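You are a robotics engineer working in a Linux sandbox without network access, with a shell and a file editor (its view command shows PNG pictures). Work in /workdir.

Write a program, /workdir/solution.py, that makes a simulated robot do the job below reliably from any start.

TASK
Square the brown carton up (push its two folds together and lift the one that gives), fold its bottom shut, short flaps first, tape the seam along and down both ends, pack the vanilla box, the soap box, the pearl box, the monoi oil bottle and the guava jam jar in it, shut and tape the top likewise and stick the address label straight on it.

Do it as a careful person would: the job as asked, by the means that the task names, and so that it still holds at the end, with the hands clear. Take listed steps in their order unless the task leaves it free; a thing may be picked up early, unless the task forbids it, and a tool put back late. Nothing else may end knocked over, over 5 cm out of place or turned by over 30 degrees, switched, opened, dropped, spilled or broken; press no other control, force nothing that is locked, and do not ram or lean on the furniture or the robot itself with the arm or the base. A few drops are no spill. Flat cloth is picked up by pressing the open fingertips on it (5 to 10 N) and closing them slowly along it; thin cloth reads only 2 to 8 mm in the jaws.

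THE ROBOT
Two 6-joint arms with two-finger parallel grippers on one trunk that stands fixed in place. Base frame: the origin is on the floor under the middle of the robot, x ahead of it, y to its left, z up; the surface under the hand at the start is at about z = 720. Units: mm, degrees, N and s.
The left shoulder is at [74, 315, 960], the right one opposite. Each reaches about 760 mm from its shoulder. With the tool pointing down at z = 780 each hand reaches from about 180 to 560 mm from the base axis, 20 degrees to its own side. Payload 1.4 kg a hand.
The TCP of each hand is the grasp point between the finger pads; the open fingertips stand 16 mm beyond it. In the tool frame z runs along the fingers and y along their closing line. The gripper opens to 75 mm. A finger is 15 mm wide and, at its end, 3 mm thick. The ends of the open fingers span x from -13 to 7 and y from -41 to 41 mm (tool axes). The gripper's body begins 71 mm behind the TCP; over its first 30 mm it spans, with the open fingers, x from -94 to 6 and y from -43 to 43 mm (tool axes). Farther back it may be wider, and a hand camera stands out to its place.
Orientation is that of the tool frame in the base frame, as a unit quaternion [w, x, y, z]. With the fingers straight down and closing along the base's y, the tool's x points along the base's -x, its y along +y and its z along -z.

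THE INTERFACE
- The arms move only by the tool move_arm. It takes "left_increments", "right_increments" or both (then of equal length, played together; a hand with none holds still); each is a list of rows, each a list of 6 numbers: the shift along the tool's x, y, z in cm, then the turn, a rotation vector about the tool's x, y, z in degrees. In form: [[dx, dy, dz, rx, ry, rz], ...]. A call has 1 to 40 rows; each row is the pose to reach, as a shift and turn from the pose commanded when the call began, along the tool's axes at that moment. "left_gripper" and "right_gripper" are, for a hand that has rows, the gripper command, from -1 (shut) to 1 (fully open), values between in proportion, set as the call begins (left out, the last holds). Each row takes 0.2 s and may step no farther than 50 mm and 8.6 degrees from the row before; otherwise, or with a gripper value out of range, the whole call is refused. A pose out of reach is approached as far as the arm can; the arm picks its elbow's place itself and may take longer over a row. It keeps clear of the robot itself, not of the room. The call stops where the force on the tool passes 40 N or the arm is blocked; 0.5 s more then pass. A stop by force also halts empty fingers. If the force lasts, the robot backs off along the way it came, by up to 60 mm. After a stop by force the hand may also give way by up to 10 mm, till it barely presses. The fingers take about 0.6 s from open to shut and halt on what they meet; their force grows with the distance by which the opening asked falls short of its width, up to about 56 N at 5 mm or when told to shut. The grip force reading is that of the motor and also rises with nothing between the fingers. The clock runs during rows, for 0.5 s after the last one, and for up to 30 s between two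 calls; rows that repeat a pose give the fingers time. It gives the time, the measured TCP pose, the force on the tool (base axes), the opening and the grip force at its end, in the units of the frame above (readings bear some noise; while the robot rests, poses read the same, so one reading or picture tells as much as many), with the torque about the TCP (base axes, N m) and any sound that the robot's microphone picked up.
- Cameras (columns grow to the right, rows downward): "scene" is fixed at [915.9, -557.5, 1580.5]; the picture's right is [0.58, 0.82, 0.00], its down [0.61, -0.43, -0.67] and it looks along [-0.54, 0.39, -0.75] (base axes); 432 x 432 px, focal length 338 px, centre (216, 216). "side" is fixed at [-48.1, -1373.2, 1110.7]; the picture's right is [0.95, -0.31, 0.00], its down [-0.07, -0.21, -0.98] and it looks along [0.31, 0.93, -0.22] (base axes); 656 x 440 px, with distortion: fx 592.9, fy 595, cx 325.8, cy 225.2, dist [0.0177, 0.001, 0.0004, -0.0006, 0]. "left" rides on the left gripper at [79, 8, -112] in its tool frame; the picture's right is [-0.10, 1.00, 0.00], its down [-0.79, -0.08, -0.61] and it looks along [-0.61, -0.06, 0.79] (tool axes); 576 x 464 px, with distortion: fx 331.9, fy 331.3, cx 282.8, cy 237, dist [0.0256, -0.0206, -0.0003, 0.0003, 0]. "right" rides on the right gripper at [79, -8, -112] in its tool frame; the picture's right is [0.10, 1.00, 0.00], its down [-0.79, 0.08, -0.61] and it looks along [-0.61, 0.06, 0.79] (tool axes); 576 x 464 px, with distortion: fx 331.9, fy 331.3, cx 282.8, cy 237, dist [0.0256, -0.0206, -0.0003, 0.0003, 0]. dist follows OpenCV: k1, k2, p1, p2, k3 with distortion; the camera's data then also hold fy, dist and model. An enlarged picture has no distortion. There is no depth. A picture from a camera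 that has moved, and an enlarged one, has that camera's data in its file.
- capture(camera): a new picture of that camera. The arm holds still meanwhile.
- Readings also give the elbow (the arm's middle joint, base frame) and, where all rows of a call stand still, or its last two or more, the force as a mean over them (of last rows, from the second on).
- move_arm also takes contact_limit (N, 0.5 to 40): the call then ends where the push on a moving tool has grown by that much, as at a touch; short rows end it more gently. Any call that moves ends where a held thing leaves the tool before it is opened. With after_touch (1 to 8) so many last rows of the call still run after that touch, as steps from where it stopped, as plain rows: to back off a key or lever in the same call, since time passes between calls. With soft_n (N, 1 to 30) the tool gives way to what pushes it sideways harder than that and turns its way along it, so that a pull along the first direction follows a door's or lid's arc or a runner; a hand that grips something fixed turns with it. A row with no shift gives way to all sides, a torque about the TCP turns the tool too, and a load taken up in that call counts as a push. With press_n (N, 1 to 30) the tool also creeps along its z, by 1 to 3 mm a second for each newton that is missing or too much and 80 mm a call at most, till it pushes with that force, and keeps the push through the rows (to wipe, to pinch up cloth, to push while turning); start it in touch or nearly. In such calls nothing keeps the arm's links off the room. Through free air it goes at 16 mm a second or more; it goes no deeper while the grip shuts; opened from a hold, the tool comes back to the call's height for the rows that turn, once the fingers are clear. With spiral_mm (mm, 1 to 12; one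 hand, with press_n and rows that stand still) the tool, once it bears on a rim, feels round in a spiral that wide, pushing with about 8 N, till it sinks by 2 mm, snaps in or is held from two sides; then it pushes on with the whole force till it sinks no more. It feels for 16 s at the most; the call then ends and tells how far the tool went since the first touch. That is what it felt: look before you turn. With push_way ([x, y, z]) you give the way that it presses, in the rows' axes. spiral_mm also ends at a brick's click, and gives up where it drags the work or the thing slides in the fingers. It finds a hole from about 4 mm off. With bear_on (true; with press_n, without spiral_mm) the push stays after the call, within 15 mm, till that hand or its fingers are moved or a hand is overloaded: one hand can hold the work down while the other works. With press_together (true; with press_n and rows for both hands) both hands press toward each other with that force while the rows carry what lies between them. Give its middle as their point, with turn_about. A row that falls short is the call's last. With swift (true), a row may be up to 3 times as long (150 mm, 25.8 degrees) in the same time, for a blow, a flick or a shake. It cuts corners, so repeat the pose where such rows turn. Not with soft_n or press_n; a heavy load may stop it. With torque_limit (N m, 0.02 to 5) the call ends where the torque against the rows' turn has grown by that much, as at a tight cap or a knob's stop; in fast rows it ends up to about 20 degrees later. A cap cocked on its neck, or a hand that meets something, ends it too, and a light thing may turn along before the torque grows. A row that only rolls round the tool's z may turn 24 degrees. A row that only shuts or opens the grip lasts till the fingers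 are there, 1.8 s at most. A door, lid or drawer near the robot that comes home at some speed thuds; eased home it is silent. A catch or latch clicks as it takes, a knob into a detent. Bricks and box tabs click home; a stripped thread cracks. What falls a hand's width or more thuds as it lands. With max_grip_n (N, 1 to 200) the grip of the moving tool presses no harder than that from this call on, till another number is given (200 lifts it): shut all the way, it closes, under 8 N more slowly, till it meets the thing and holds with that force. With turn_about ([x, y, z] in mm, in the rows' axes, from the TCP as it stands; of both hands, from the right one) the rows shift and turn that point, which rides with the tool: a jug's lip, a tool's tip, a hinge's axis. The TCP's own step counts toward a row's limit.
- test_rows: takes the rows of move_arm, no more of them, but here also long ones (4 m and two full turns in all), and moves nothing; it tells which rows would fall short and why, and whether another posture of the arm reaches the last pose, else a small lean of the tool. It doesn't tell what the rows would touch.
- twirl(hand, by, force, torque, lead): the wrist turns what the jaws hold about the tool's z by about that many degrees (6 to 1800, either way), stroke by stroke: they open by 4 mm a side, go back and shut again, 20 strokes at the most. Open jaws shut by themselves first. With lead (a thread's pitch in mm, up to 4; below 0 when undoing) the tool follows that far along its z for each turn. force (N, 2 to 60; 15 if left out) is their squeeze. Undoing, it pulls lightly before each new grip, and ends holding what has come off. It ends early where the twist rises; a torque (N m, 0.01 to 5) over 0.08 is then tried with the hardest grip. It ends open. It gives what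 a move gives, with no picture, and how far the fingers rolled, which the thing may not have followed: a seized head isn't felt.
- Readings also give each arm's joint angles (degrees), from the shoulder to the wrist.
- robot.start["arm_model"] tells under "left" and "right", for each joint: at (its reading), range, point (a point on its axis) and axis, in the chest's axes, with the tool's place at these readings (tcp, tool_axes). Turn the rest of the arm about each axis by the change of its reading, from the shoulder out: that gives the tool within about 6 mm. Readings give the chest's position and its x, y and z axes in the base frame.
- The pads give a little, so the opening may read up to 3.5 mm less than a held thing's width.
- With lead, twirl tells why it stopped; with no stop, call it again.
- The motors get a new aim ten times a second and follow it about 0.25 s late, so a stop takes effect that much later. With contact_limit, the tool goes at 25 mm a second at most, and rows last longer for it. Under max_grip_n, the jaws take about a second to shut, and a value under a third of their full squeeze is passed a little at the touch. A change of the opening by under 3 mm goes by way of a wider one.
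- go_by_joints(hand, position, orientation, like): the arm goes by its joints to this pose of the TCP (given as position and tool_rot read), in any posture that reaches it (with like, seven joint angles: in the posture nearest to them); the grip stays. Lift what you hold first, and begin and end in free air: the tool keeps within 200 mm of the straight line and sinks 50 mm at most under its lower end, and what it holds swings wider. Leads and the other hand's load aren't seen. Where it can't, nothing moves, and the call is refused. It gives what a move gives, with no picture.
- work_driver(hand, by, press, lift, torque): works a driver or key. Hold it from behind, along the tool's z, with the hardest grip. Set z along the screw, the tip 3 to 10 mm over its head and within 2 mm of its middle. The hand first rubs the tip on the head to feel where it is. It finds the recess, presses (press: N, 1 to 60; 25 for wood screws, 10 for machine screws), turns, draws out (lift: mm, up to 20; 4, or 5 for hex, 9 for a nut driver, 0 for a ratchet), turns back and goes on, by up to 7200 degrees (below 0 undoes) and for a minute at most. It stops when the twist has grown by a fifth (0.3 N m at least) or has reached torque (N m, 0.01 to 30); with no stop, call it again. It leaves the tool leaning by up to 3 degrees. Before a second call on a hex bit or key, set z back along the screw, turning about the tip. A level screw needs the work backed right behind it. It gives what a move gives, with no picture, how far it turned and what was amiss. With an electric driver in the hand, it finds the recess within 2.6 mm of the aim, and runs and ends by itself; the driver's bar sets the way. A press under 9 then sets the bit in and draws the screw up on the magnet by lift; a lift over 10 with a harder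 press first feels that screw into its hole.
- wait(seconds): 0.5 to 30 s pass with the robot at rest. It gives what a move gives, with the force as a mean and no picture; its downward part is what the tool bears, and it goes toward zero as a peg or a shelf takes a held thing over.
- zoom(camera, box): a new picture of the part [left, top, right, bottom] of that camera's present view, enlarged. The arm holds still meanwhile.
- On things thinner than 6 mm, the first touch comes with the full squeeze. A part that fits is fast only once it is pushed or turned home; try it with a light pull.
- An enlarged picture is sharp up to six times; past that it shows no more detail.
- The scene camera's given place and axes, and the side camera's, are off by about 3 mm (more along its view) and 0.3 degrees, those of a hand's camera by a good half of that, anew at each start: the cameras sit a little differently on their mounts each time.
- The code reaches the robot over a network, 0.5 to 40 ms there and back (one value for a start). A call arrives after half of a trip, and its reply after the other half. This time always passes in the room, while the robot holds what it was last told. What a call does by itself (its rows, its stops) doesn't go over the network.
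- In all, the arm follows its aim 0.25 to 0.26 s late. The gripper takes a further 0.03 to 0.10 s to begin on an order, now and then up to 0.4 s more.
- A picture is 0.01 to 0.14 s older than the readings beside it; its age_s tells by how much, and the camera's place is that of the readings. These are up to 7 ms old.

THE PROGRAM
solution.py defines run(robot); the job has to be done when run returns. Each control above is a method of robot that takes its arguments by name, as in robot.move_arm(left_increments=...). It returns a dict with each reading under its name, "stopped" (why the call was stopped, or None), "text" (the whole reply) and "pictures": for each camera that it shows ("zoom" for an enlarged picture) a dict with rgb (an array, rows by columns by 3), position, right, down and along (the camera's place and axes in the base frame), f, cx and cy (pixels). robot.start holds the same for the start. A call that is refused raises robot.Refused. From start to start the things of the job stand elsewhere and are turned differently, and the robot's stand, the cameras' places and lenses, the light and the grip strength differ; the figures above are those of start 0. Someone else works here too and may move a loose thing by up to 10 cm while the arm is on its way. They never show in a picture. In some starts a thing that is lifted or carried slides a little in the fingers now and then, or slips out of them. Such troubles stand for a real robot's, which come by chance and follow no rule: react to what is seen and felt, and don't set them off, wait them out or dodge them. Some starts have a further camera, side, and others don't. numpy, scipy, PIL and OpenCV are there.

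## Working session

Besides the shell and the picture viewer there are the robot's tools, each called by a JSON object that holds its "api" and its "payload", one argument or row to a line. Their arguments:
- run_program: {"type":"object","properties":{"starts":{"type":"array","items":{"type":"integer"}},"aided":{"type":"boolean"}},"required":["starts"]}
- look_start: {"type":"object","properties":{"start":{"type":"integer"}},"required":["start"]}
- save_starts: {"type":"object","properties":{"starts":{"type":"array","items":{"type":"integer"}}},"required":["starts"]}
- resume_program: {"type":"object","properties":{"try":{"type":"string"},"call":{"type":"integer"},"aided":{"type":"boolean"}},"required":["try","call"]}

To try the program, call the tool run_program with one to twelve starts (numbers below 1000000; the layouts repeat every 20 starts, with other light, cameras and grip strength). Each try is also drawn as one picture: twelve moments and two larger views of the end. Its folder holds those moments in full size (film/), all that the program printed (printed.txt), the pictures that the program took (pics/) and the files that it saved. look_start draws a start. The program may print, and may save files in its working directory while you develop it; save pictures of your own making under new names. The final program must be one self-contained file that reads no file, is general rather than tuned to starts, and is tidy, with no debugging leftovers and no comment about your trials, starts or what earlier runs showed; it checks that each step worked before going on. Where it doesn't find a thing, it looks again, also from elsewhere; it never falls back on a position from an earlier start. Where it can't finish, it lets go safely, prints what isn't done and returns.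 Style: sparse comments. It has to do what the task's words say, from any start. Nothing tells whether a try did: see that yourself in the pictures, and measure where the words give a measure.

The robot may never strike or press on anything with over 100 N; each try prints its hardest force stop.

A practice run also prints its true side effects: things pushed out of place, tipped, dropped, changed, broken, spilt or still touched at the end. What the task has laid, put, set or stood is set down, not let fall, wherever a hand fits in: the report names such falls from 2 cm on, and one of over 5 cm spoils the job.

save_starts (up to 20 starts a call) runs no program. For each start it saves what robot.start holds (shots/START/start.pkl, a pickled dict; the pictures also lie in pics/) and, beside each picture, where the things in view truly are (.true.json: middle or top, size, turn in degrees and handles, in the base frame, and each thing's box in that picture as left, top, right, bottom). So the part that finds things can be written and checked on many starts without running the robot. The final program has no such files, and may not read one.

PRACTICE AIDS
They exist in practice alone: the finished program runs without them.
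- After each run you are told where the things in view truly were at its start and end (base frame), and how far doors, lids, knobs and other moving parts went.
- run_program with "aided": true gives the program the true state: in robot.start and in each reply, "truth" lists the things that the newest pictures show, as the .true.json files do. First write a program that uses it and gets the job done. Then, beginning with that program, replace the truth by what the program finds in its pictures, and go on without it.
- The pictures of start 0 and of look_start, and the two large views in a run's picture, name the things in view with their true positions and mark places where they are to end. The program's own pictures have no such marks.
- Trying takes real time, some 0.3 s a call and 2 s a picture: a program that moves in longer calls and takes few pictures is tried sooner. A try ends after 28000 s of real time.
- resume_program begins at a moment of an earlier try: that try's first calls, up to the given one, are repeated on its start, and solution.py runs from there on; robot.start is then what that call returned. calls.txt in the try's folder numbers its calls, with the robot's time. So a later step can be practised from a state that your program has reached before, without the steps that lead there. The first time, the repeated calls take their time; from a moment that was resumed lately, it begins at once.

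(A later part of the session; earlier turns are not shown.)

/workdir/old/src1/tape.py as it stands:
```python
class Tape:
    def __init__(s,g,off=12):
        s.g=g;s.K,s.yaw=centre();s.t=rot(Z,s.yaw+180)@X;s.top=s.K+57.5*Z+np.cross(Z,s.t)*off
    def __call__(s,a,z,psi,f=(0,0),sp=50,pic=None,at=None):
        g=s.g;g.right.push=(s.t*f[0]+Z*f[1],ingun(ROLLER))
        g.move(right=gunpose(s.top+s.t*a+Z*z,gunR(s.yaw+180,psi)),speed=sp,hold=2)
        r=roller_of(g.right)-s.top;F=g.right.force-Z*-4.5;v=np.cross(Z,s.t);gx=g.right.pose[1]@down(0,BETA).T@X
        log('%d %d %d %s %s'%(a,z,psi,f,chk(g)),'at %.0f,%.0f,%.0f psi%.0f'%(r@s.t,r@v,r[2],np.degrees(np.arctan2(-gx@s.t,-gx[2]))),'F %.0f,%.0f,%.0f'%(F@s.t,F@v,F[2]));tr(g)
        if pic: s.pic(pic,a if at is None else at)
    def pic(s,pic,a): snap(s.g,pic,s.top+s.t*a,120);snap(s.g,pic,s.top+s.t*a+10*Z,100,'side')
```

```bash
cd /workdir; cat src/fold.py
```

```text
# Squaring, turning and folding the carton

FORK = 24.0
CORNER = vec(7, 0, 16)
SQUARING = {"left": 0, "right": FORK}


def stop_pose(carton, along, pitch, out=0.0, up=0.0):
    """The shut fingertips on the table, against the left fold."""
    return tip(carton.floor(along, 125 + out, up), rz(carton.yaw) @ rx(-30) @ down(0, pitch), CORNER)


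def fork_pose(carton, along, pitch, angle, out=0.0, up=0.0, lean=None):
    """The parted fingers astride the right fold, when the walls stand at this angle."""
    lean = lean or np.interp(angle, (15, 70, 90, 135), (10, 35, 40, 25))
    t, l = np.radians([max(angle, 1), lean])
    inner = min(FORK / np.cos(l), FORK * (np.sin(l) / np.tan(t) + np.cos(l)) - CARD * np.sin(t))
    point = carton.floor(along, inner - out - LENGTH / 2 - WIDTH * np.cos(t), 7 + WIDTH * np.sin(t) + up)
    return tip(point, rz(carton.yaw) @ rx(lean) @ down(0, pitch), CORNER + FORK / 2 * Y)


def slid(carton, a=0.0, b=0.0):
    return carton.moved(carton.place + rz(carton.yaw) @ vec(a, b, 0))


class Turn:
    """A way to take the carton between the fingertips of both hands, turn it end over end and set it down elsewhere.

    A grip is the opening, how far the hand slants toward the wall, and its lean and its roll at the start and at the end.
    """

    def __init__(self, stance, yaw, half, heights, ahead, force, pairs):
        self.stance, self.yaw, self.half, self.heights, self.ahead, self.force, self.pairs = stance, yaw, half, heights, ahead, force, pairs

    def hand(self, side, place, grip, height, part, gap=0.0):
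        width, slant, leans, rolls = grip
        s, (middle, R) = SIGN[side], standing(place, TABLE + height)
        point = middle + R @ vec(self.ahead * part, s * (self.half + gap), 0)
        axes = R @ ry(-np.interp(part, (0, 1), leans)) @ rx(-s * slant) @ down() @ rz(-s * np.interp(part, (0, 1), rolls))
        return touching(point, axes, s * R[:, 1]) if width else tip(point, axes)

    def path(self, side, start, end, grip):
        low, high, last = self.heights
        return ([self.hand(side, start, grip, low + up, 0, gap) for up, gap in ((30, 35), (0, 15), (0, 0))]
                + [self.hand(side, start + (end - start) * u, grip, min(high, low + 50 + 150 * u), u) for u in np.linspace(0, 1, 7)]
                + [self.hand(side, end, grip, min(last + up, max(high, last + up * (gap > 0))), 1, gap) for up, gap in ((20, 0), (0, 0), (0, 20), (30, 50))])

    def result(self, place):
        return Carton(place + self.yaw * Z, self.stance, 90.0)


# The open hand turns with the wall and keeps the tube from shearing; the shut one is its pivot
SPANNING = [(60, slant, (lean, lean - 90), (roll, roll)) for roll in (-90, 90) for slant in (58, 68) for lean in (55, 45, 65, 75)]
PIVOTING = [(0, slant, (lean, lean), (-20, -20)) for slant in (45, 35) for lean in (20, 35, 5)]
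ROLLING = [(0, 55, (55 + lean, lean), (roll - 55, roll + 95)) for lean in (0, 10, 20, -10) for roll in (0, -12, -24)]
PUSHING = [(0, 50, (lean, lean), (0, 0)) for lean in (20, 30, 40, 10)]
FLIP = Turn("legs", 90, 123, (112, 199, 141), 25, 11, [(SPANNING, PIVOTING), (PIVOTING, SPANNING)])
OVER = Turn("upright", 0, 88, (126, 197, 70), 0, 11, [(ROLLING, ROLLING)])
SLIDE = Turn("upright", 0, 88, (62, 62, 62), 0, 12, [(PUSHING, PUSHING)])


def flap_of(carton, side, short):
    return max((1, 3) if short else (0, 2), key=lambda k: SIGN[side] * carton.outward(k)[1])


def flap_pose(carton, side, short, option, angle, reach=None, gap=0.0):
    """The shut fingertips on the outer face of the flap on this hand's side; a reach below 0 is on its wall."""
    s, k, (lean, turn, along) = SIGN[side], flap_of(carton, side, short), option
    ahead = heading(carton.outward(k)) - 90 * s
    if short:
        R = leaning(ahead, lean) @ down(ahead - s * (90 - turn), np.interp(angle, (0, 100, 150), (46, 46, 12)))
    else:
        R = rz(ahead) @ rx(-s * (28 + turn)) @ down(0, 25 + lean)
    reach = (66 if short else np.interp(angle, (45, 90), (74, 62))) if reach is None else reach
    point, normal = carton.on_flap(k, angle, reach, -s * along)
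    return touching(point + (CARD / 2 + gap) * normal, R, normal)


def pinch_pose(carton, k, way, pitch, along, up=0.0):
    return carton.on_flap(k, carton.flaps[0, k], 68, along)[0] + up * Z, down(carton.yaw + way, pitch)


class Folder(Bench):
    def squaring_room(self, carton, along, left_pitch, right_pitch, shift):
        there = slid(carton, b=-shift)
        stops = [stop_pose(c, along, left_pitch, *at) for c, at in ((carton, (5, 60)), (carton, (5, 0)), (carton, ()), (there, (0, 14)))]
        forks = [fork_pose(c, along, right_pitch, *at) for c, at in ((carton, (carton.walls, 8, 60)), (carton, (carton.walls, 8)), (carton, (88,)), (there, (88,)))]
        yield self.room({"left": stops, "right": forks}, SQUARING)
        yield self.room({"right": [fork_pose(there, along, right_pitch, angle) for angle in (110, 135)]}, FORK, alone=True)
        yield self.distance(block_balls(there.moved(walls=135).bulk(), 40), ("carton", "poster")) + 25

    def plan_squaring(self, carton):
        return self.choose(lambda *option: self.squaring_room(carton, *option), (0, -25, 25, -45), (0, 15, 30), (0, 15, 30),
                           (110,) if carton.walls < 5 else (0, 55, 110), cost=lambda a, l, r, shift: 0.04 * (abs(a) + l + r) + 0.01 * shift)

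    def slide_flat(self, a, b):
        """Slides the flat carton along the table under the fingertips of both hands."""
        def poses(carton, up):
            return {side: tip(carton.floor(-10, across, 11 + up), down(carton.yaw - 15 * SIGN[side], 25), CORNER)
                    for side, across in (("left", 50), ("right", -210))}

        self.approach(lambda: (poses(self.carton, 80), None))
        self.move(**poses(self.carton, 0), speed=60)
        for arm in self.arm.values():
            arm.push = -8 * Z, TIP
        self.move(**poses(self.carton, 0), hold=1)
        self.note_carton(slid(self.carton, a, b))
        self.move(**poses(slid(self.carton, 0.1 * a, 0.1 * b), 0), speed=40, hold=1)
        self.relax()
        self.move(**poses(self.carton, 80))
        self.see_carton()

    def make_room(self):
        """Slides the flat carton to where the hands can get at both of its folds."""
        def score(a, b):
            carton = slid(self.carton, a, b)
            yield self.free(carton) + 8
            yield self.plan_squaring(carton)[1]

        for _ in range(2):
            if self.carton.walls < 5 and self.plan_squaring(self.carton)[1] < 6:
                by, _ = self.choose(score, (0, -30, -60, 25), (0, -25, 25, -50, 50), cost=lambda a, b: 0.04 * np.hypot(a, b))
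                if any(by):
                    self.slide_flat(*by)

    def raise_walls(self, squeeze):
        """Pushes the folds together, lifts the right one and holds the walls well past square till the creases have set."""
        def plan():
            self.make_room()
            along, left_pitch, right_pitch, _ = option = self.plan_squaring(self.carton)[0]
            return {"left": stop_pose(self.carton, along, left_pitch, 8, 90),
                    "right": fork_pose(self.carton, along, right_pitch, self.carton.walls, 8, 90)}, option

        def stop(*at):
            return stop_pose(carton, along, left_pitch, *at)

        def fork(*at, **lean):
            return fork_pose(carton, along, right_pitch, *at, **lean)

        def lift(angle, inward, onward, up=None):
            force = rz(carton.yaw) @ rx(-angle) @ vec(0, inward, onward)
            self.right.push = force, TIP
            if up is None:
                return self.go("right", fork(angle), speed=60, hold=1)
            self.left.push = force * vec(-1, -1, 0) - Z * (up < 2), TIP
            self.move(stop(0, up), fork(angle), speed=60, hold=1)

        along, left_pitch, right_pitch, shift = self.approach(plan, SQUARING, loose=(12, 4, 4))
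        carton, start = self.carton, self.carton.walls
        self.move(stop(6, 20), fork(start, 8, 20))
        self.settle("left", "right")
        self.move(stop(3, 0), fork(start, 8, -2), speed=40)
        self.move(stop(0, 1), fork(start, 0, -2), speed=40)
        if start < 12:
            for force, up in ((10, -2), (10, 12), (squeeze - 4, 12), (squeeze, 12)):
                across = rz(carton.yaw) @ Y * force
                self.left.push, self.right.push = (-across - Z, TIP), (across, TIP)
                self.move(stop(0, 1), fork(start, 0, up), speed=40, hold=1)
        for angle, force in ((12, squeeze - 2), (25, 11), (45, 8), (65, 7), (88, 5)):
            if angle > min(start, 87):
                lift(angle, force, 2, 1)
        if shift:
            lift(88, 2, 1, 15)
            carton = slid(carton, b=-shift - 10)
            lift(88, 2, 0, 15)
            lift(88, 7, 2, 15)
            p, R = self.left.pose
            carton = slid(carton, b=(p + R @ CORNER - carton.centre) @ rz(carton.yaw)[:, 1] - 126)
        self.relax("left")
        self.go("left", [stop(30, 40), stop(90, 190)])
        self.note_carton(carton.moved(walls=92.0))
        self.home("left")
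        for angle, force in ((100, 6), (118, 4), (135, 3)):
            lift(angle, force, 2)
        self.wait(30)
        self.relax()
        self.go("right", [fork(angle, 0, 12, lean=30) for angle in (125, 110, 100, 90)] + [fork(90, 15, 40, lean=30)], speed=80)
        self.home("right")

    def square(self):
        for squeeze in (18, 21, 24, 24):
            self.raise_walls(squeeze)
            self.see_carton(loose=(20, 4, 4))
            if abs(self.carton.walls - 92) < 9:
                return
        raise Trouble("the carton does not stay square")

    def plan_turn(self, turn, place):
        """The grip of each hand for taking the carton there, and the room that leaves."""
        def best(side, grips):
            return self.choose(lambda grip: self.room({side: turn.path(side, self.carton.place, place, grip)}, grip[0], alone=True), grips, enough=25)

        plans = max(([best(side, grips) for side, grips in zip(SIGN, pair)] for pair in turn.pairs), key=lambda plans: min(room for _, room in plans))
        return {side: plan[0][0] for side, plan in zip(SIGN, plans)}, min(room for _, room in plans)

    def turn_carton(self, turn, suits, *ranges):
        """Turns the carton with both hands and sets it down where it suits what comes next."""
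        def score(*place):
            yield self.free(turn.result(vec(*place)))
            yield self.plan_turn(turn, vec(*place))[1] - 5
            yield from suits(turn.result(vec(*place)))

        def plan():
            place = vec(*self.choose(score, *ranges)[0])
            grips = self.plan_turn(turn, place)[0]
            widths.update({side: grip[0] for side, grip in grips.items()})
            return {side: turn.path(side, self.carton.place, place, grip)[0] for side, grip in grips.items()}, (place, grips)

        def follow(part, yaw=None, **options):
            for side, s in SIGN.items():
                self.arm[side].push = None if yaw is None else (rz(yaw) @ Y * -s * turn.force, TIP)
            self.move(**{side: path[part] for side, path in paths.items()}, **options)

        widths = {}
        place, grips = self.approach(plan, widths)
        start = self.carton.place
        paths = {side: turn.path(side, start, place, grip) for side, grip in grips.items()}
        follow(1)
        self.settle("left", "right")
        follow(2, speed=30)
        follow(2, start[2], hold=2)
        follow(3, start[2], speed=60)
        follow(slice(4, 7), (2 * start[2] + place[2]) / 3, speed=80, turn=25)
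        follow(slice(7, 11), place[2], speed=80, turn=25)
        follow(11, place[2], speed=30, hold=1)
        follow(slice(12, 14), speed=60)
        self.note_carton(turn.result(place))

    def stand_up(self):
        """Stands the carton on its top flaps, bottom up."""
        self.turn_carton(FLIP, self.short_room, self.edge_range(390, 100), (0, 30, -30, 60, -60), (0, 10, -10))
        self.see_carton(loose=(4, 8, 4))

    def edge_range(self, best, inset):
        """Distances from the robot at which the carton may stand, the better ones first."""
        return sorted(np.arange(max(self.edge + inset, 310), max(self.edge + 240, 470), 20), key=lambda x: abs(x - best))

    def flap_room(self, carton, side, short, option):
        k, panels = flap_of(carton, side, short), carton.blocks()
        path = [flap_pose(carton, side, short, option, angle) for angle in ((50, 90, 120, 145) if short else (50, 90))]
        path += [flap_pose(carton, side, short, option, 0, reach, 25) for reach in (-8, 70)]
        return self.room({side: path}, alone=True, also=[panels[4 + (k + 1) % 4], panels[4 + (k + 3) % 4]] if short else ())

    def plan_flaps(self, carton, short):
        """For each hand how it is best held to fold its flap, and the room that leaves."""
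        ranges = ((0, 10, 20), (0, 20), (0, -20, 20)) if short else ((0, 12, -12), (0, 10), (0, -30))
        plans = {side: self.choose(lambda *option: self.flap_room(carton, side, short, option), *ranges,
                                   cost=lambda lean, turn, along: 0.1 * (abs(lean) + turn + abs(along))) for side in SIGN}
        return {side: plan[0] for side, plan in plans.items()}, min(plan[1] for plan in plans.values())

    def short_room(self, carton):
        yield 40 - 2 * abs(wrap(carton.yaw - 90, 180))
        yield self.plan_flaps(carton.moved(flaps=carton.flaps * [[0], [1]]), True)[1]

    def come_to_flaps(self, short, reaches):
        """Brings the hands to their flaps, so far from the creases; gives the way each is held."""
        def poses(options, gap, up=0):
            angles = {side: self.carton.flaps[0, flap_of(self.carton, side, short)] for side in SIGN}
            return {side: shifted(flap_pose(self.carton, side, short, options[side], angles[side], reach, gap), up * Z)
                    for side, reach in zip(SIGN, reaches)}

        def plan():
            options = self.plan_flaps(self.carton, short)[0]
            return poses(options, 45, 25), options

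        options = self.approach(plan)
        self.move(**poses(options, 14), speed=80)
        self.settle("left", "right")
        self.move(**poses(options, 0), speed=40)
        return options

    def fold_short(self):
        """Folds both short flaps, then bends each well into the carton while the other is held, so that they stay down."""
        def press(**plans):
            for side, (angles, reach, force) in plans.items():
                self.arm[side].push = -force * self.carton.on_flap(flap_of(self.carton, side, True), angles[-1], 0)[1], TIP
            self.move(**{side: [flap_pose(self.carton, side, True, options[side], angle, reach) for angle in angles]
                         for side, (angles, reach, _) in plans.items()}, speed=80, hold=1)

        def rest(side):
            return self.carton.flaps[0, flap_of(self.carton, side, True)]

        deepest = 154 if self.carton.stance == "legs" else 146
        for attempt in range(4):
            options = self.come_to_flaps(True, (66, 66))
            for angle in (15, 40, 65, 90):
                if angle > min(map(rest, SIGN)):
                    press(**{side: ([max(angle - k, rest(side)) for k in (10, 0)], 64, 4.5 * (angle > rest(side) + 10)) for side in SIGN})
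            for side in SIGN:
                if rest(side) < 80:
                    press(**{side: ([100], 66, 3), OTHER[side]: ([104], 48, 5)})
                    press(**{side: ([115, 130, 145, deepest + 3 * attempt], 66, 3)})
                    self.wait(10)
                    press(**{side: ([130, 110], 60, 1)})
            self.relax()
            self.move(**{side: [flap_pose(self.carton, side, True, options[side], angle, 55, gap) for angle, gap in ((95, 8), (70, 25), (40, 55))]
                         for side in SIGN}, speed=80)
            self.carton.flaps[0, 1::2] = 85
            self.see_carton("left", "right", loose=(4, 20, 4))
            if min(map(rest, SIGN)) > 78:
                return
        raise Trouble("the short flaps do not stay down")

    def drag_path(self, place, side, k, way, pitch, along):
        return [pinch_pose(self.carton.moved(self.carton.place + (place - self.carton.place) * u), k, way, pitch, along, up)
                for u, up in ((0, 0), (0, 45), (0.25, 20), (0.5, 20), (0.75, 20), (1, 45), (1, 0))]

    def plan_drag(self, place):
        """The best way to take the carton there by a long flap."""
        ways = [way for way in (0, 180) if abs(wrap((self.carton.yaw + place[2]) / 2 + way)) < 110]
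        return self.choose(lambda side, *option: self.room({side: self.drag_path(place, side, *option)}, 40, alone=True),
                           SIGN, (0, 2), ways, (30, 15, 45), (0, -50, 50), cost=lambda side, k, way, pitch, along: 0.05 * abs(pitch - 30) + 0.06 * abs(along))

    def drag(self, place, lift):
        def plan():
            side, *option = self.plan_drag(place)[0]
            self.home(OTHER[side])
            return {side: pinch_pose(self.carton, *option, 75)}, (side, option)

        side, option = self.approach(plan, 50)
        path = self.drag_path(place, side, *option)
        self.go(side, path[1])
        self.settle(side)
        self.go(side, path[0], speed=60)
        if self.grip(side, 0, 25) > 1:
            self.go(side, [shifted(path[0], lift * Z)] + [shifted(pose, (lift - 20) * Z) for pose in path[2:5]] + [shifted(path[6], lift * Z)], speed=70, turn=25)
            self.go(side, shifted(path[6], -Z), speed=35, hold=1)
            self.note_carton(self.carton.moved(place))
        self.grip(side, 50)
        self.go(side, shifted(self.arm[side].aim, 55 * Z))
        self.see_carton(side)

    def step_toward(self, goal):
        """The goal, or a place on the way to it, to which the carton can be taken in one go."""
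        def place(part, dx, dy):
            return self.carton.place + (goal - self.carton.place) * part + vec(dx, dy, 0)

        def score(*option):
            for u in (1, 0.75, 0.5, 0.25):
                yield self.free(self.carton.moved(self.carton.place + (place(*option) - self.carton.place) * u)) + 6
            yield self.plan_drag(place(*option))[1]

        parts = (1, 0.5) if abs(goal[2] - self.carton.yaw) < 100 else (0.5,)
        return place(*self.choose(score, parts, (0, -30, 30), (0, -50, 50), enough=8, cost=lambda part, dx, dy: 6 * (1 - part) + 0.2 * np.hypot(dx, dy) * part ** 2)[0])

    def bring(self, suits, *ranges, lift=15):
        """Moves the open carton till it stands where it suits what comes next."""
        def score(*place):
            yield self.free(self.carton.moved(place))
            yield from suits(self.carton.moved(place))

        goal, room = self.choose(score, *ranges)
        for attempt in range(6):
            if all(part > min(room, 12) - 3 - attempt for part in suits(self.carton)) or offset(self.carton.place, vec(*goal)) < 8:
                return
            self.drag(self.step_toward(vec(*goal)), lift)
        raise Trouble("the carton cannot be brought to its place")
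```

```bash
cd /workdir; cat src/tape.py src/work.py
```

```text
# Shutting the long flaps and taping the seam

ROLLER = vec(141.5, -50.5, 29)
GUN_GRASP = vec(-48, -17, 24)
NOSE_DOWN = np.array([[0, 1, 0], [0, 0, -1], [-1, 0, 0]], float)
# The roller's way: along the seam, above the top, the gun's lean, and the push along the seam and downward
FAR_END = ((152, 30, 26, 0, 0), (150, -42, 20, 0, 0), (135, -44, 20, 0, 0), (135, -44, 20, -5, 0), (135, -8, 26, -5, 0))
FAR_TOP = ((138, 6, 28, 0, 0), (132, 20, 30, 0, 0), (116, 20, 32, 0, 0), (116, 12, 32, 0, 9), (45, 12, 30, -2, 9))
NEAR_TOP = ((-116, 12, 34, -2, 9),)
NEAR_END = ((-122, 20, 36, 0, 0), (-146, 14, 42, 0, 0), (-145, -10, 48, 0, 0), (-135, -10, 48, 6, 0), (-135, -50, 52, 6, 0))
CUT = ((-135, -50, 44, 6, 0), (-138, -50, 36, 6, 0), (-141, -50, 28, 6, 0))
AWAY = ((-172, -40, 32, 0, 0), (-172, 40, 32, 0, 0))


def gun_grasp(place, slant):
    origin, R = standing(place)
    return origin + R @ GUN_GRASP, R @ down(0, slant)


def gun_hold(slant):
    return relative(gun_grasp(0 * X, slant), standing(0 * X))


def roller_pose(carton, hold, skews, a, height, lean, *_):
    return carrying(hold, carton.top(a, 0, height), rz(carton.yaw + np.interp(a, (-120, 120), skews)) @ ry(-lean) @ NOSE_DOWN, ROLLER)


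def straddle_pose(carton, turn, pitch, height):
    """The open fingers, one on each long flap, near the end."""
    return tip(carton.top(-96, 0, height), down(carton.yaw + turn, pitch), vec(5, 0, 16))


def pin_pose(carton, turn, pitch, height):
    return tip(carton.top(25, 45, height), down(carton.yaw + turn, pitch), CORNER)


class Taper(Folder):
    def plan_roller(self, carton, holds):
        def score(hold, near, far):
            path = [roller_pose(carton, holds[hold], (near, far), *at) for at in FAR_END[:2] + FAR_END[-1:] + NEAR_TOP + NEAR_END[1:] + CUT[-1:] + AWAY]
            return self.room({"right": path}, 22, alone=True, held=KINDS["tape gun"].balls(holds[hold]))

        return self.choose(score, holds, (0, 5), (0, -5), cost=lambda hold, near, far: 0.3 * (near - far) + 0.1 * (40 - hold))

    def plan_beside(self, carton, pose, width, rows, turns, hold):
        """How the left hand is best held on the carton while the gun goes through these rows."""
        def score(*option):
            return self.room({"left": [pose(carton, *option, height) for height in (0, 70) for _ in rows], "right": guns * 2},
                             {"left": width, "right": 22}, held=KINDS["tape gun"].balls(hold)) + 15

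        guns = [roller_pose(carton, hold, (0, 0), *at) for at in rows]
        return self.choose(score, turns, (38, 46, 28), enough=20)

    def plan_straddle(self, carton):
        return self.plan_beside(carton, straddle_pose, 75, FAR_TOP[-1:], (0, -12, -24), gun_hold(38))

    def plan_pin(self, carton):
        return self.plan_beside(carton, pin_pose, 0, NEAR_TOP + CUT[-1:] + AWAY, (-90, -70, -50), gun_hold(38))

    def gun_room(self, carton, slant):
        pose = gun_grasp(self.places["tape gun"], slant)
        path = [pose, hover(pose), shifted(pose, 100 * Z)]
        return self.room({"right": path}, 50, ("carton", "table", "tape gun"), True, [carton.bulk()])

    def tape_room(self, carton):
        carton = carton.moved(flaps=carton.flaps * [[0], [1]] + [[90], [0]])
        holds = {slant: gun_hold(slant) for slant in (40, 35)}
        yield self.gun_room(carton, 38)
        yield self.plan_roller(carton, holds)[1]
        yield self.plan_flaps(carton, False)[1]
        yield self.plan_straddle(carton)[1]
        yield self.plan_pin(carton)[1]

    def fold_long(self, side, option, start, weight=0.0):
        """Folds a long flap. The other hand pushes against that, and the carton goes where it yields; or it presses down."""
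        carton, other = self.carton, self.arm[OTHER[side]]
        angles = [start] + [angle for angle in (10, 20, 31, 43, 56, 72, 90) if angle > min(start + 5, 80)]
        for before, angle in zip(angles, angles[1:]):
            normal = carton.on_flap(flap_of(carton, side, False), (before + angle) / 2, 0)[1]
            if not weight and before < 50:
                self.carton = slid(carton, b=(other.pose[0] - other.aim[0]) @ rz(carton.yaw)[:, 1])
            self.arm[side].push = -6.5 * normal, TIP
            other.push = (3 if weight else 6.5) * normal * vec(1, 1, 0) - weight * Z, TIP
            self.move(**{side: flap_pose(self.carton, side, False, option, angle), other.side: other.aim}, speed=80, hold=1)

    def shut_long(self):
        """Folds the long flaps one after the other; they spring back halfway, and the left hand then holds both down."""
        for _ in range(4):
            options = self.come_to_flaps(False, (74, 35 if self.carton.flaps[0, 0] < 20 else 10))
            right, left = self.carton.flaps[0, ::2]
            self.fold_long("left", options["left"], left)
            carton = self.carton
            self.relax("right")
            self.left.push = -12 * Z, TIP
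            self.move(self.left.aim, [flap_pose(carton, "right", False, options["right"], right, *at) for at in ((35, 14), (74, 14), (74, 0))], speed=80)
            self.fold_long("right", options["right"], right, 14)
            self.wait(20)
            self.relax()
            self.move(**{side: [flap_pose(carton, side, False, options[side], angle, gap=gap) for angle, gap in ((75, 4), (55, 8), (35, 20), (20, 60))] for side in SIGN}, speed=80)
            carton.flaps[0, ::2] = 53
            self.note_carton(carton)
            self.travel("right", shifted(hover(gun_grasp(self.places["tape gun"], 38)), 80 * Z), 50)
            option = self.approach(lambda: ({"left": straddle_pose(self.carton, *self.plan_straddle(self.carton)[0], 95)}, self.plan_straddle(self.carton)[0]),
                                   75, loose=(1.5, 14, 4))
            if self.carton.flaps[0, ::2].min() < 42:
                continue
            self.go("left", straddle_pose(self.carton, *option, 55), speed=80)
            self.settle("left")
            self.go("left", straddle_pose(self.carton, *option, 35), speed=50)
            self.left.push = -15 * Z, TIP
            self.go("left", straddle_pose(self.carton, *option, -1), speed=40, hold=2)
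            self.carton.flaps[0] = 90
            self.see_carton("left", stay=True)
            p, R = self.left.pose
            if (p + R @ vec(5, 0, 16) - self.carton.top(0, 0, 0))[2] < 8:
                return option
            self.relax()
            self.go("left", straddle_pose(self.carton, *option, 95), speed=80)
            self.carton.flaps[0, ::2] = 45
            self.see_carton("left", loose=(1.5, 25, 4))
        raise Trouble("the long flaps do not shut")

    def see_gun(self):
        """Measures how the gun lies in the hand."""
        views = [self.shoot("left"), self.shoot("right"), self.zoom(self.right.pose[0], 200)]

    def roll(self, rows, skews):
        """Takes the roller through these rows; those with the same push go in one move."""
        arm = self.right
        for (onward, weight), group in itertools.groupby(rows, lambda row: row[3:]):
            arm.push = rz(self.carton.yaw) @ vec(onward, 0, -weight), arm.hold[0] + arm.hold[1] @ ROLLER
            self.go("right", [roller_pose(self.carton, arm.hold, skews, *row) for row in group], speed=50, turn=20, hold=1)

    def tape(self, straddle):
        def plan():
            return lambda place: gun_grasp(place, slant)

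        slant = self.plan_roller(self.carton, {slant: gun_hold(slant) for slant in (40, 35)})[0][0]
        self.pick("right", "tape gun", plan, 50, 22, 200)
        self.go("right", shifted(self.right.aim, 120 * Z), speed=100)
        skews = self.plan_roller(self.carton, {slant: self.right.hold})[0][1:]
        self.travel("right", roller_pose(self.carton, self.right.hold, skews, 130, 45, 28), speed=140, turn=28)
        self.settle("right")
        self.see_gun()
        self.roll(FAR_END + FAR_TOP, skews)
        self.relax("left")
        self.go("left", [straddle_pose(self.carton, *straddle, 20), shifted(straddle_pose(self.carton, *straddle, 50), rz(self.carton.yaw) @ vec(-30, 130, 0))])
        self.home("left")
        self.roll(NEAR_TOP, skews)
        pin = self.plan_pin(self.carton)[0]
        self.travel("left", pin_pose(self.carton, *pin, 45), 0)
        self.go("left", pin_pose(self.carton, *pin, 0), speed=50)
        self.left.push = rz(self.carton.yaw) @ vec(-3, 0, -11), TIP
        self.go("left", self.left.aim)
        self.roll(NEAR_END + CUT, skews)
        self.left.push = -8 * Z, TIP
        self.roll(AWAY, skews)
        self.relax()
        self.go("left", pin_pose(self.carton, *pin, 60))
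        self.put("right", "tape gun", self.places["tape gun"], 50)

    def to_taping(self):
        self.note_carton(self.carton.facing(15))
        self.bring(self.tape_room, self.edge_range(430, 110), (-100, -60, -140, -20, 20, 60), (15, 25, 5, 35, -5), lift=15 * (self.carton.stance == "legs"))

    def seal(self):
        self.tape(self.shut_long())


# Keeping track of the carton and the things

FOUND = 0.33
STATIONS = ((340, 0, 0), (330, -55, 28), (330, 45, 20), (430, -25, -10), (300, 40, -10), (380, -30, 38), (260, -80, 10))
SKIN = np.array(list(itertools.product(np.linspace(-1, 1, 9), (0,), np.linspace(-1, 1, 4))))


def offset(a, b, period=360):
    """How far two places are apart, a degree counting as 2 mm."""
    return max(np.linalg.norm((a - b)[:2]), 2 * abs(wrap(a[2] - b[2], period)) if period else 0)


def hover(pose):
    """A pose above a grasp from which the hand's camera sees the thing."""
    return shifted(backed(pose, 55), 50 * Z)


class Bench(Looker):
    def __init__(self, robot):
        super().__init__(robot)
        self.carton = self.edge = None
        self.places = {}

    def note_carton(self, carton):
        self.carton = carton
        self.blocks["carton"] = [carton.bulk()]

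    def note(self, name, place):
        self.places[name] = place
        self.blocks[name] = KINDS[name].blocks(place)

    def free(self, carton):
        """How far the carton is from the other things and, with a little overhang, from the table's edge."""
        points = np.vstack([centre + (SKIN * half) @ R.T for centre, R, half in carton.blocks()])
        foot = points[points[:, 2] < TABLE + 12, 0].min() - self.edge
        return min(self.distance(np.column_stack([points, np.full(len(points), 3)]), ("carton",)), foot + 40)

    def match_carton(self, views, guess, loose):
        """The carton in these views, or None."""
        def better(start, *reaches):
            return max(best, fit_carton(views, start, loose, reaches), key=lambda fit: support(views, fit[0]))

        best = fit_carton(views, guess, loose)
        if best[1] < 0.7:
            best = better(rough_carton(views, guess, (130, 130, 36)), 12, 7, 5, 3)
        if max(loose) > 10 or (best[1] < 0.75 and max(loose) > 1):
            best = better(scan_angles(views, best[0]), 7, 5, 3)
        return best[0] if best[1] > 0.6 and best[2] < 1.5 else None

    def see_carton(self, *hands, loose=(1.5, 6, 4), stay=False):
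        """Finds the carton anew, if need be from elsewhere; tells how far it was from where it was thought to be."""
        guess = self.carton
        loose = (0.2, 0.2, 0.2) if guess.walls < 5 else loose
        middle = guess.bulk()[0]
        views = [self.zoom(middle, 290)] + [self.shoot(side) for side in hands]
        carton, went = self.match_carton(views, guess, loose), 0
        for turn in () if stay else (0, 35, -35):
            if carton is None:
                views = [self.look(side, middle, 430, turn, 10) for side in SIGN]
                self.home()
                carton, went = self.match_carton(views + [self.zoom(middle, 350)], guess, loose), 100
        if carton is None:
            if stay:
                return 0
            raise Trouble("the carton is not to be found")
        self.note_carton(carton)
        return max(offset(carton.place, guess.place), went)

    def approach(self, plan, width=0, **options):
        """Takes the hands to the poses that the plan gives first, till the carton is still where the plan had it."""
        for _ in range(4):
            goals, choice = plan()
            self.arrive(goals, width)
            if self.see_carton(*goals, **options) < 18:
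                return choice
        raise Trouble("the carton does not stay in its place")

    def search(self, side, names, around, span, views):
        """Notes where these things are, and looks from elsewhere for those that the views don't show."""
        stations = [(dx, turn) for turn in (0, 40, -40) for dx in (-0.45, 0.45)]
        names = list(names)
        while True:
            for name in list(names):
                place, quality = find(views, name, around, (*span, 180))
                twins = [n for n in self.places if n != name and n in self.blocks and offset(self.places[n], place, 0) < 28]
                if quality > FOUND and not twins:
                    self.note(name, place)
                    names.remove(name)
            if not names:
                return
            if not stations:
                raise Trouble("not to be found: " + ", ".join(names))
            dx, turn = stations.pop(0)
            views = views[-1:] + [self.look(side, vec(around[0] + dx * span[0], around[1], TABLE + 30), 380, turn, 0)]

    def see_thing(self, side, name):
        """Looks for a thing from where the hand is, then from elsewhere; True if it was about where it was thought to be."""
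        guess, view = self.places[name], self.shoot(side)
        place, quality = find([view], name, guess, (21, 21, 16))
        if quality > FOUND + 0.1:
            self.note(name, place)
            return True
        aim = self.arm[side].aim
        self.search(side, [name], guess, (150, 150), [view, self.zoom(vec(*guess[:2], TABLE + 30), 220)])
        return offset(self.places[name], guess, KINDS[name].period) < 25 and apart(aim, self.arm[side].aim)[0] < 1

    def pick(self, side, name, plan, opening, width, force):
        """Takes hold of a thing, by the grasp that the plan gives for its place, and lifts it a little."""
        arm, kind = self.arm[side], KINDS[name]
        for _ in range(6):
            grasp = plan()
            self.arrive({side: hover(grasp(self.places[name]))}, opening)
            if not self.see_thing(side, name):
                continue
            pose = grasp(self.places[name])
            self.go(side, [shifted(backed(pose, 15), 35 * Z), shifted(pose, 25 * Z)], speed=100)
            self.settle(side)
            self.go(side, pose, speed=50)
            self.settle(side)
            arm.hold = relative(arm.pose, standing(self.places[name]))
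            if abs(self.grip(side, 0, force) - width + 1.5) < 5:
                arm.load = kind.weight * Z, arm.hold[0] + arm.hold[1] @ kind.middle
                self.go(side, shifted(pose, 40 * Z), speed=60)
                if arm.width > width - 7:
                    arm.held = kind.balls(arm.hold)
                    del self.blocks[name]
                    return
            self.let_go(side, opening)
            self.go(side, [shifted(pose, 45 * Z), hover(pose)])
        raise Trouble("the %s cannot be picked up" % name)

    def let_go(self, side, opening):
        self.grip(side, opening)
        self.arm[side].load, self.arm[side].held = None, NOTHING

    def lower(self, side, pose, opening):
        """Sets down what the hand holds, from just above this pose, and lets go."""
        self.settle(side)
        self.arm[side].load = None
        self.go(side, shifted(pose, -1.5 * Z), speed=35, hold=1)
        self.let_go(side, opening)

    def put(self, side, name, place, opening):
        pose = carrying(self.arm[side].hold, *standing(place))
        self.arrive({side: shifted(pose, 100 * Z)})
        self.go(side, shifted(pose, 20 * Z), speed=100)
        self.lower(side, pose, opening)
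        self.note(name, place)
        self.go(side, [shifted(pose, 45 * Z), hover(pose)], speed=100)

    def calibrate_arms(self):
        """Looks at the flat carton from several sides with each hand, which shows how far the readings are off."""
        for _ in range(3):
            middle = self.carton.floor(0, -85, 10)
            self.scene_error = np.zeros(6)
            views = [self.zoom(middle, 290)]
            for side, s in SIGN.items():
                views += [self.look(side, middle + 70 * s * Y * (turn < 0), far, s * turn, pitch) for far, turn, pitch in STATIONS]
                self.home(side)
            moved = self.see_carton()
            sightings = [(view, (view.p, view.R), locate_camera(view, self.carton)) for view in views]
            sightings = [sighting for sighting in sightings if sighting[2] is not None]
            if moved < 18 and all(sum(view.name == side for view, _, _ in sightings) >= 4 for side in SIGN):
                cal, self.scene_error, carton = calibrate(sightings, self.carton)
                self.note_carton(carton)
                for side, arm in self.arm.items():
                    q = arm.motor(*arm.aim)
                    arm.cal = cal[side]
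                    arm.aim = true_pose(side, q, 0, arm.cal)
                return [view for view, _, _ in sightings]
        raise Trouble("the hands' cameras do not show the carton clearly")

    def survey(self):
        self.blocks["unknown"] = [(vec(500, 0, TABLE + 40), np.eye(3), vec(400, 700, 42))]
        self.home()
        whole = self.zoom(vec(450, 0, TABLE), 3000)
        self.edge = table_edge(whole)
        self.note_carton(rough_carton([whole], Carton((self.edge + 170, 70, 0)), (110, 220, 36)))
        foot = vec(self.edge + 390, self.carton.floor(0, -60, 0)[1], 0)
        self.blocks["poster"] = poster_blocks(foot - 25 * X)
        self.see_carton()
        self.blocks["poster"] = poster_blocks(poster_foot(self.calibrate_arms(), foot))
        for side, names, across in (("left", ["label", "guava jam jar", "monoi oil bottle", "soap box", "pearl box"], 370),
                                    ("right", ["tape gun", "vanilla box"], -400)):
            around = vec(self.edge + 210, foot[1] + across, 0)
            views = [self.look(side, around + vec(dx, 0, TABLE + 30), 400, 0, -5) for dx in (-100, 70)]
            self.home(side)
            self.search(side, names, around, (220, 260), [self.zoom(around + (TABLE + 30) * Z, 300)] + views)
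        del self.blocks["unknown"]
```

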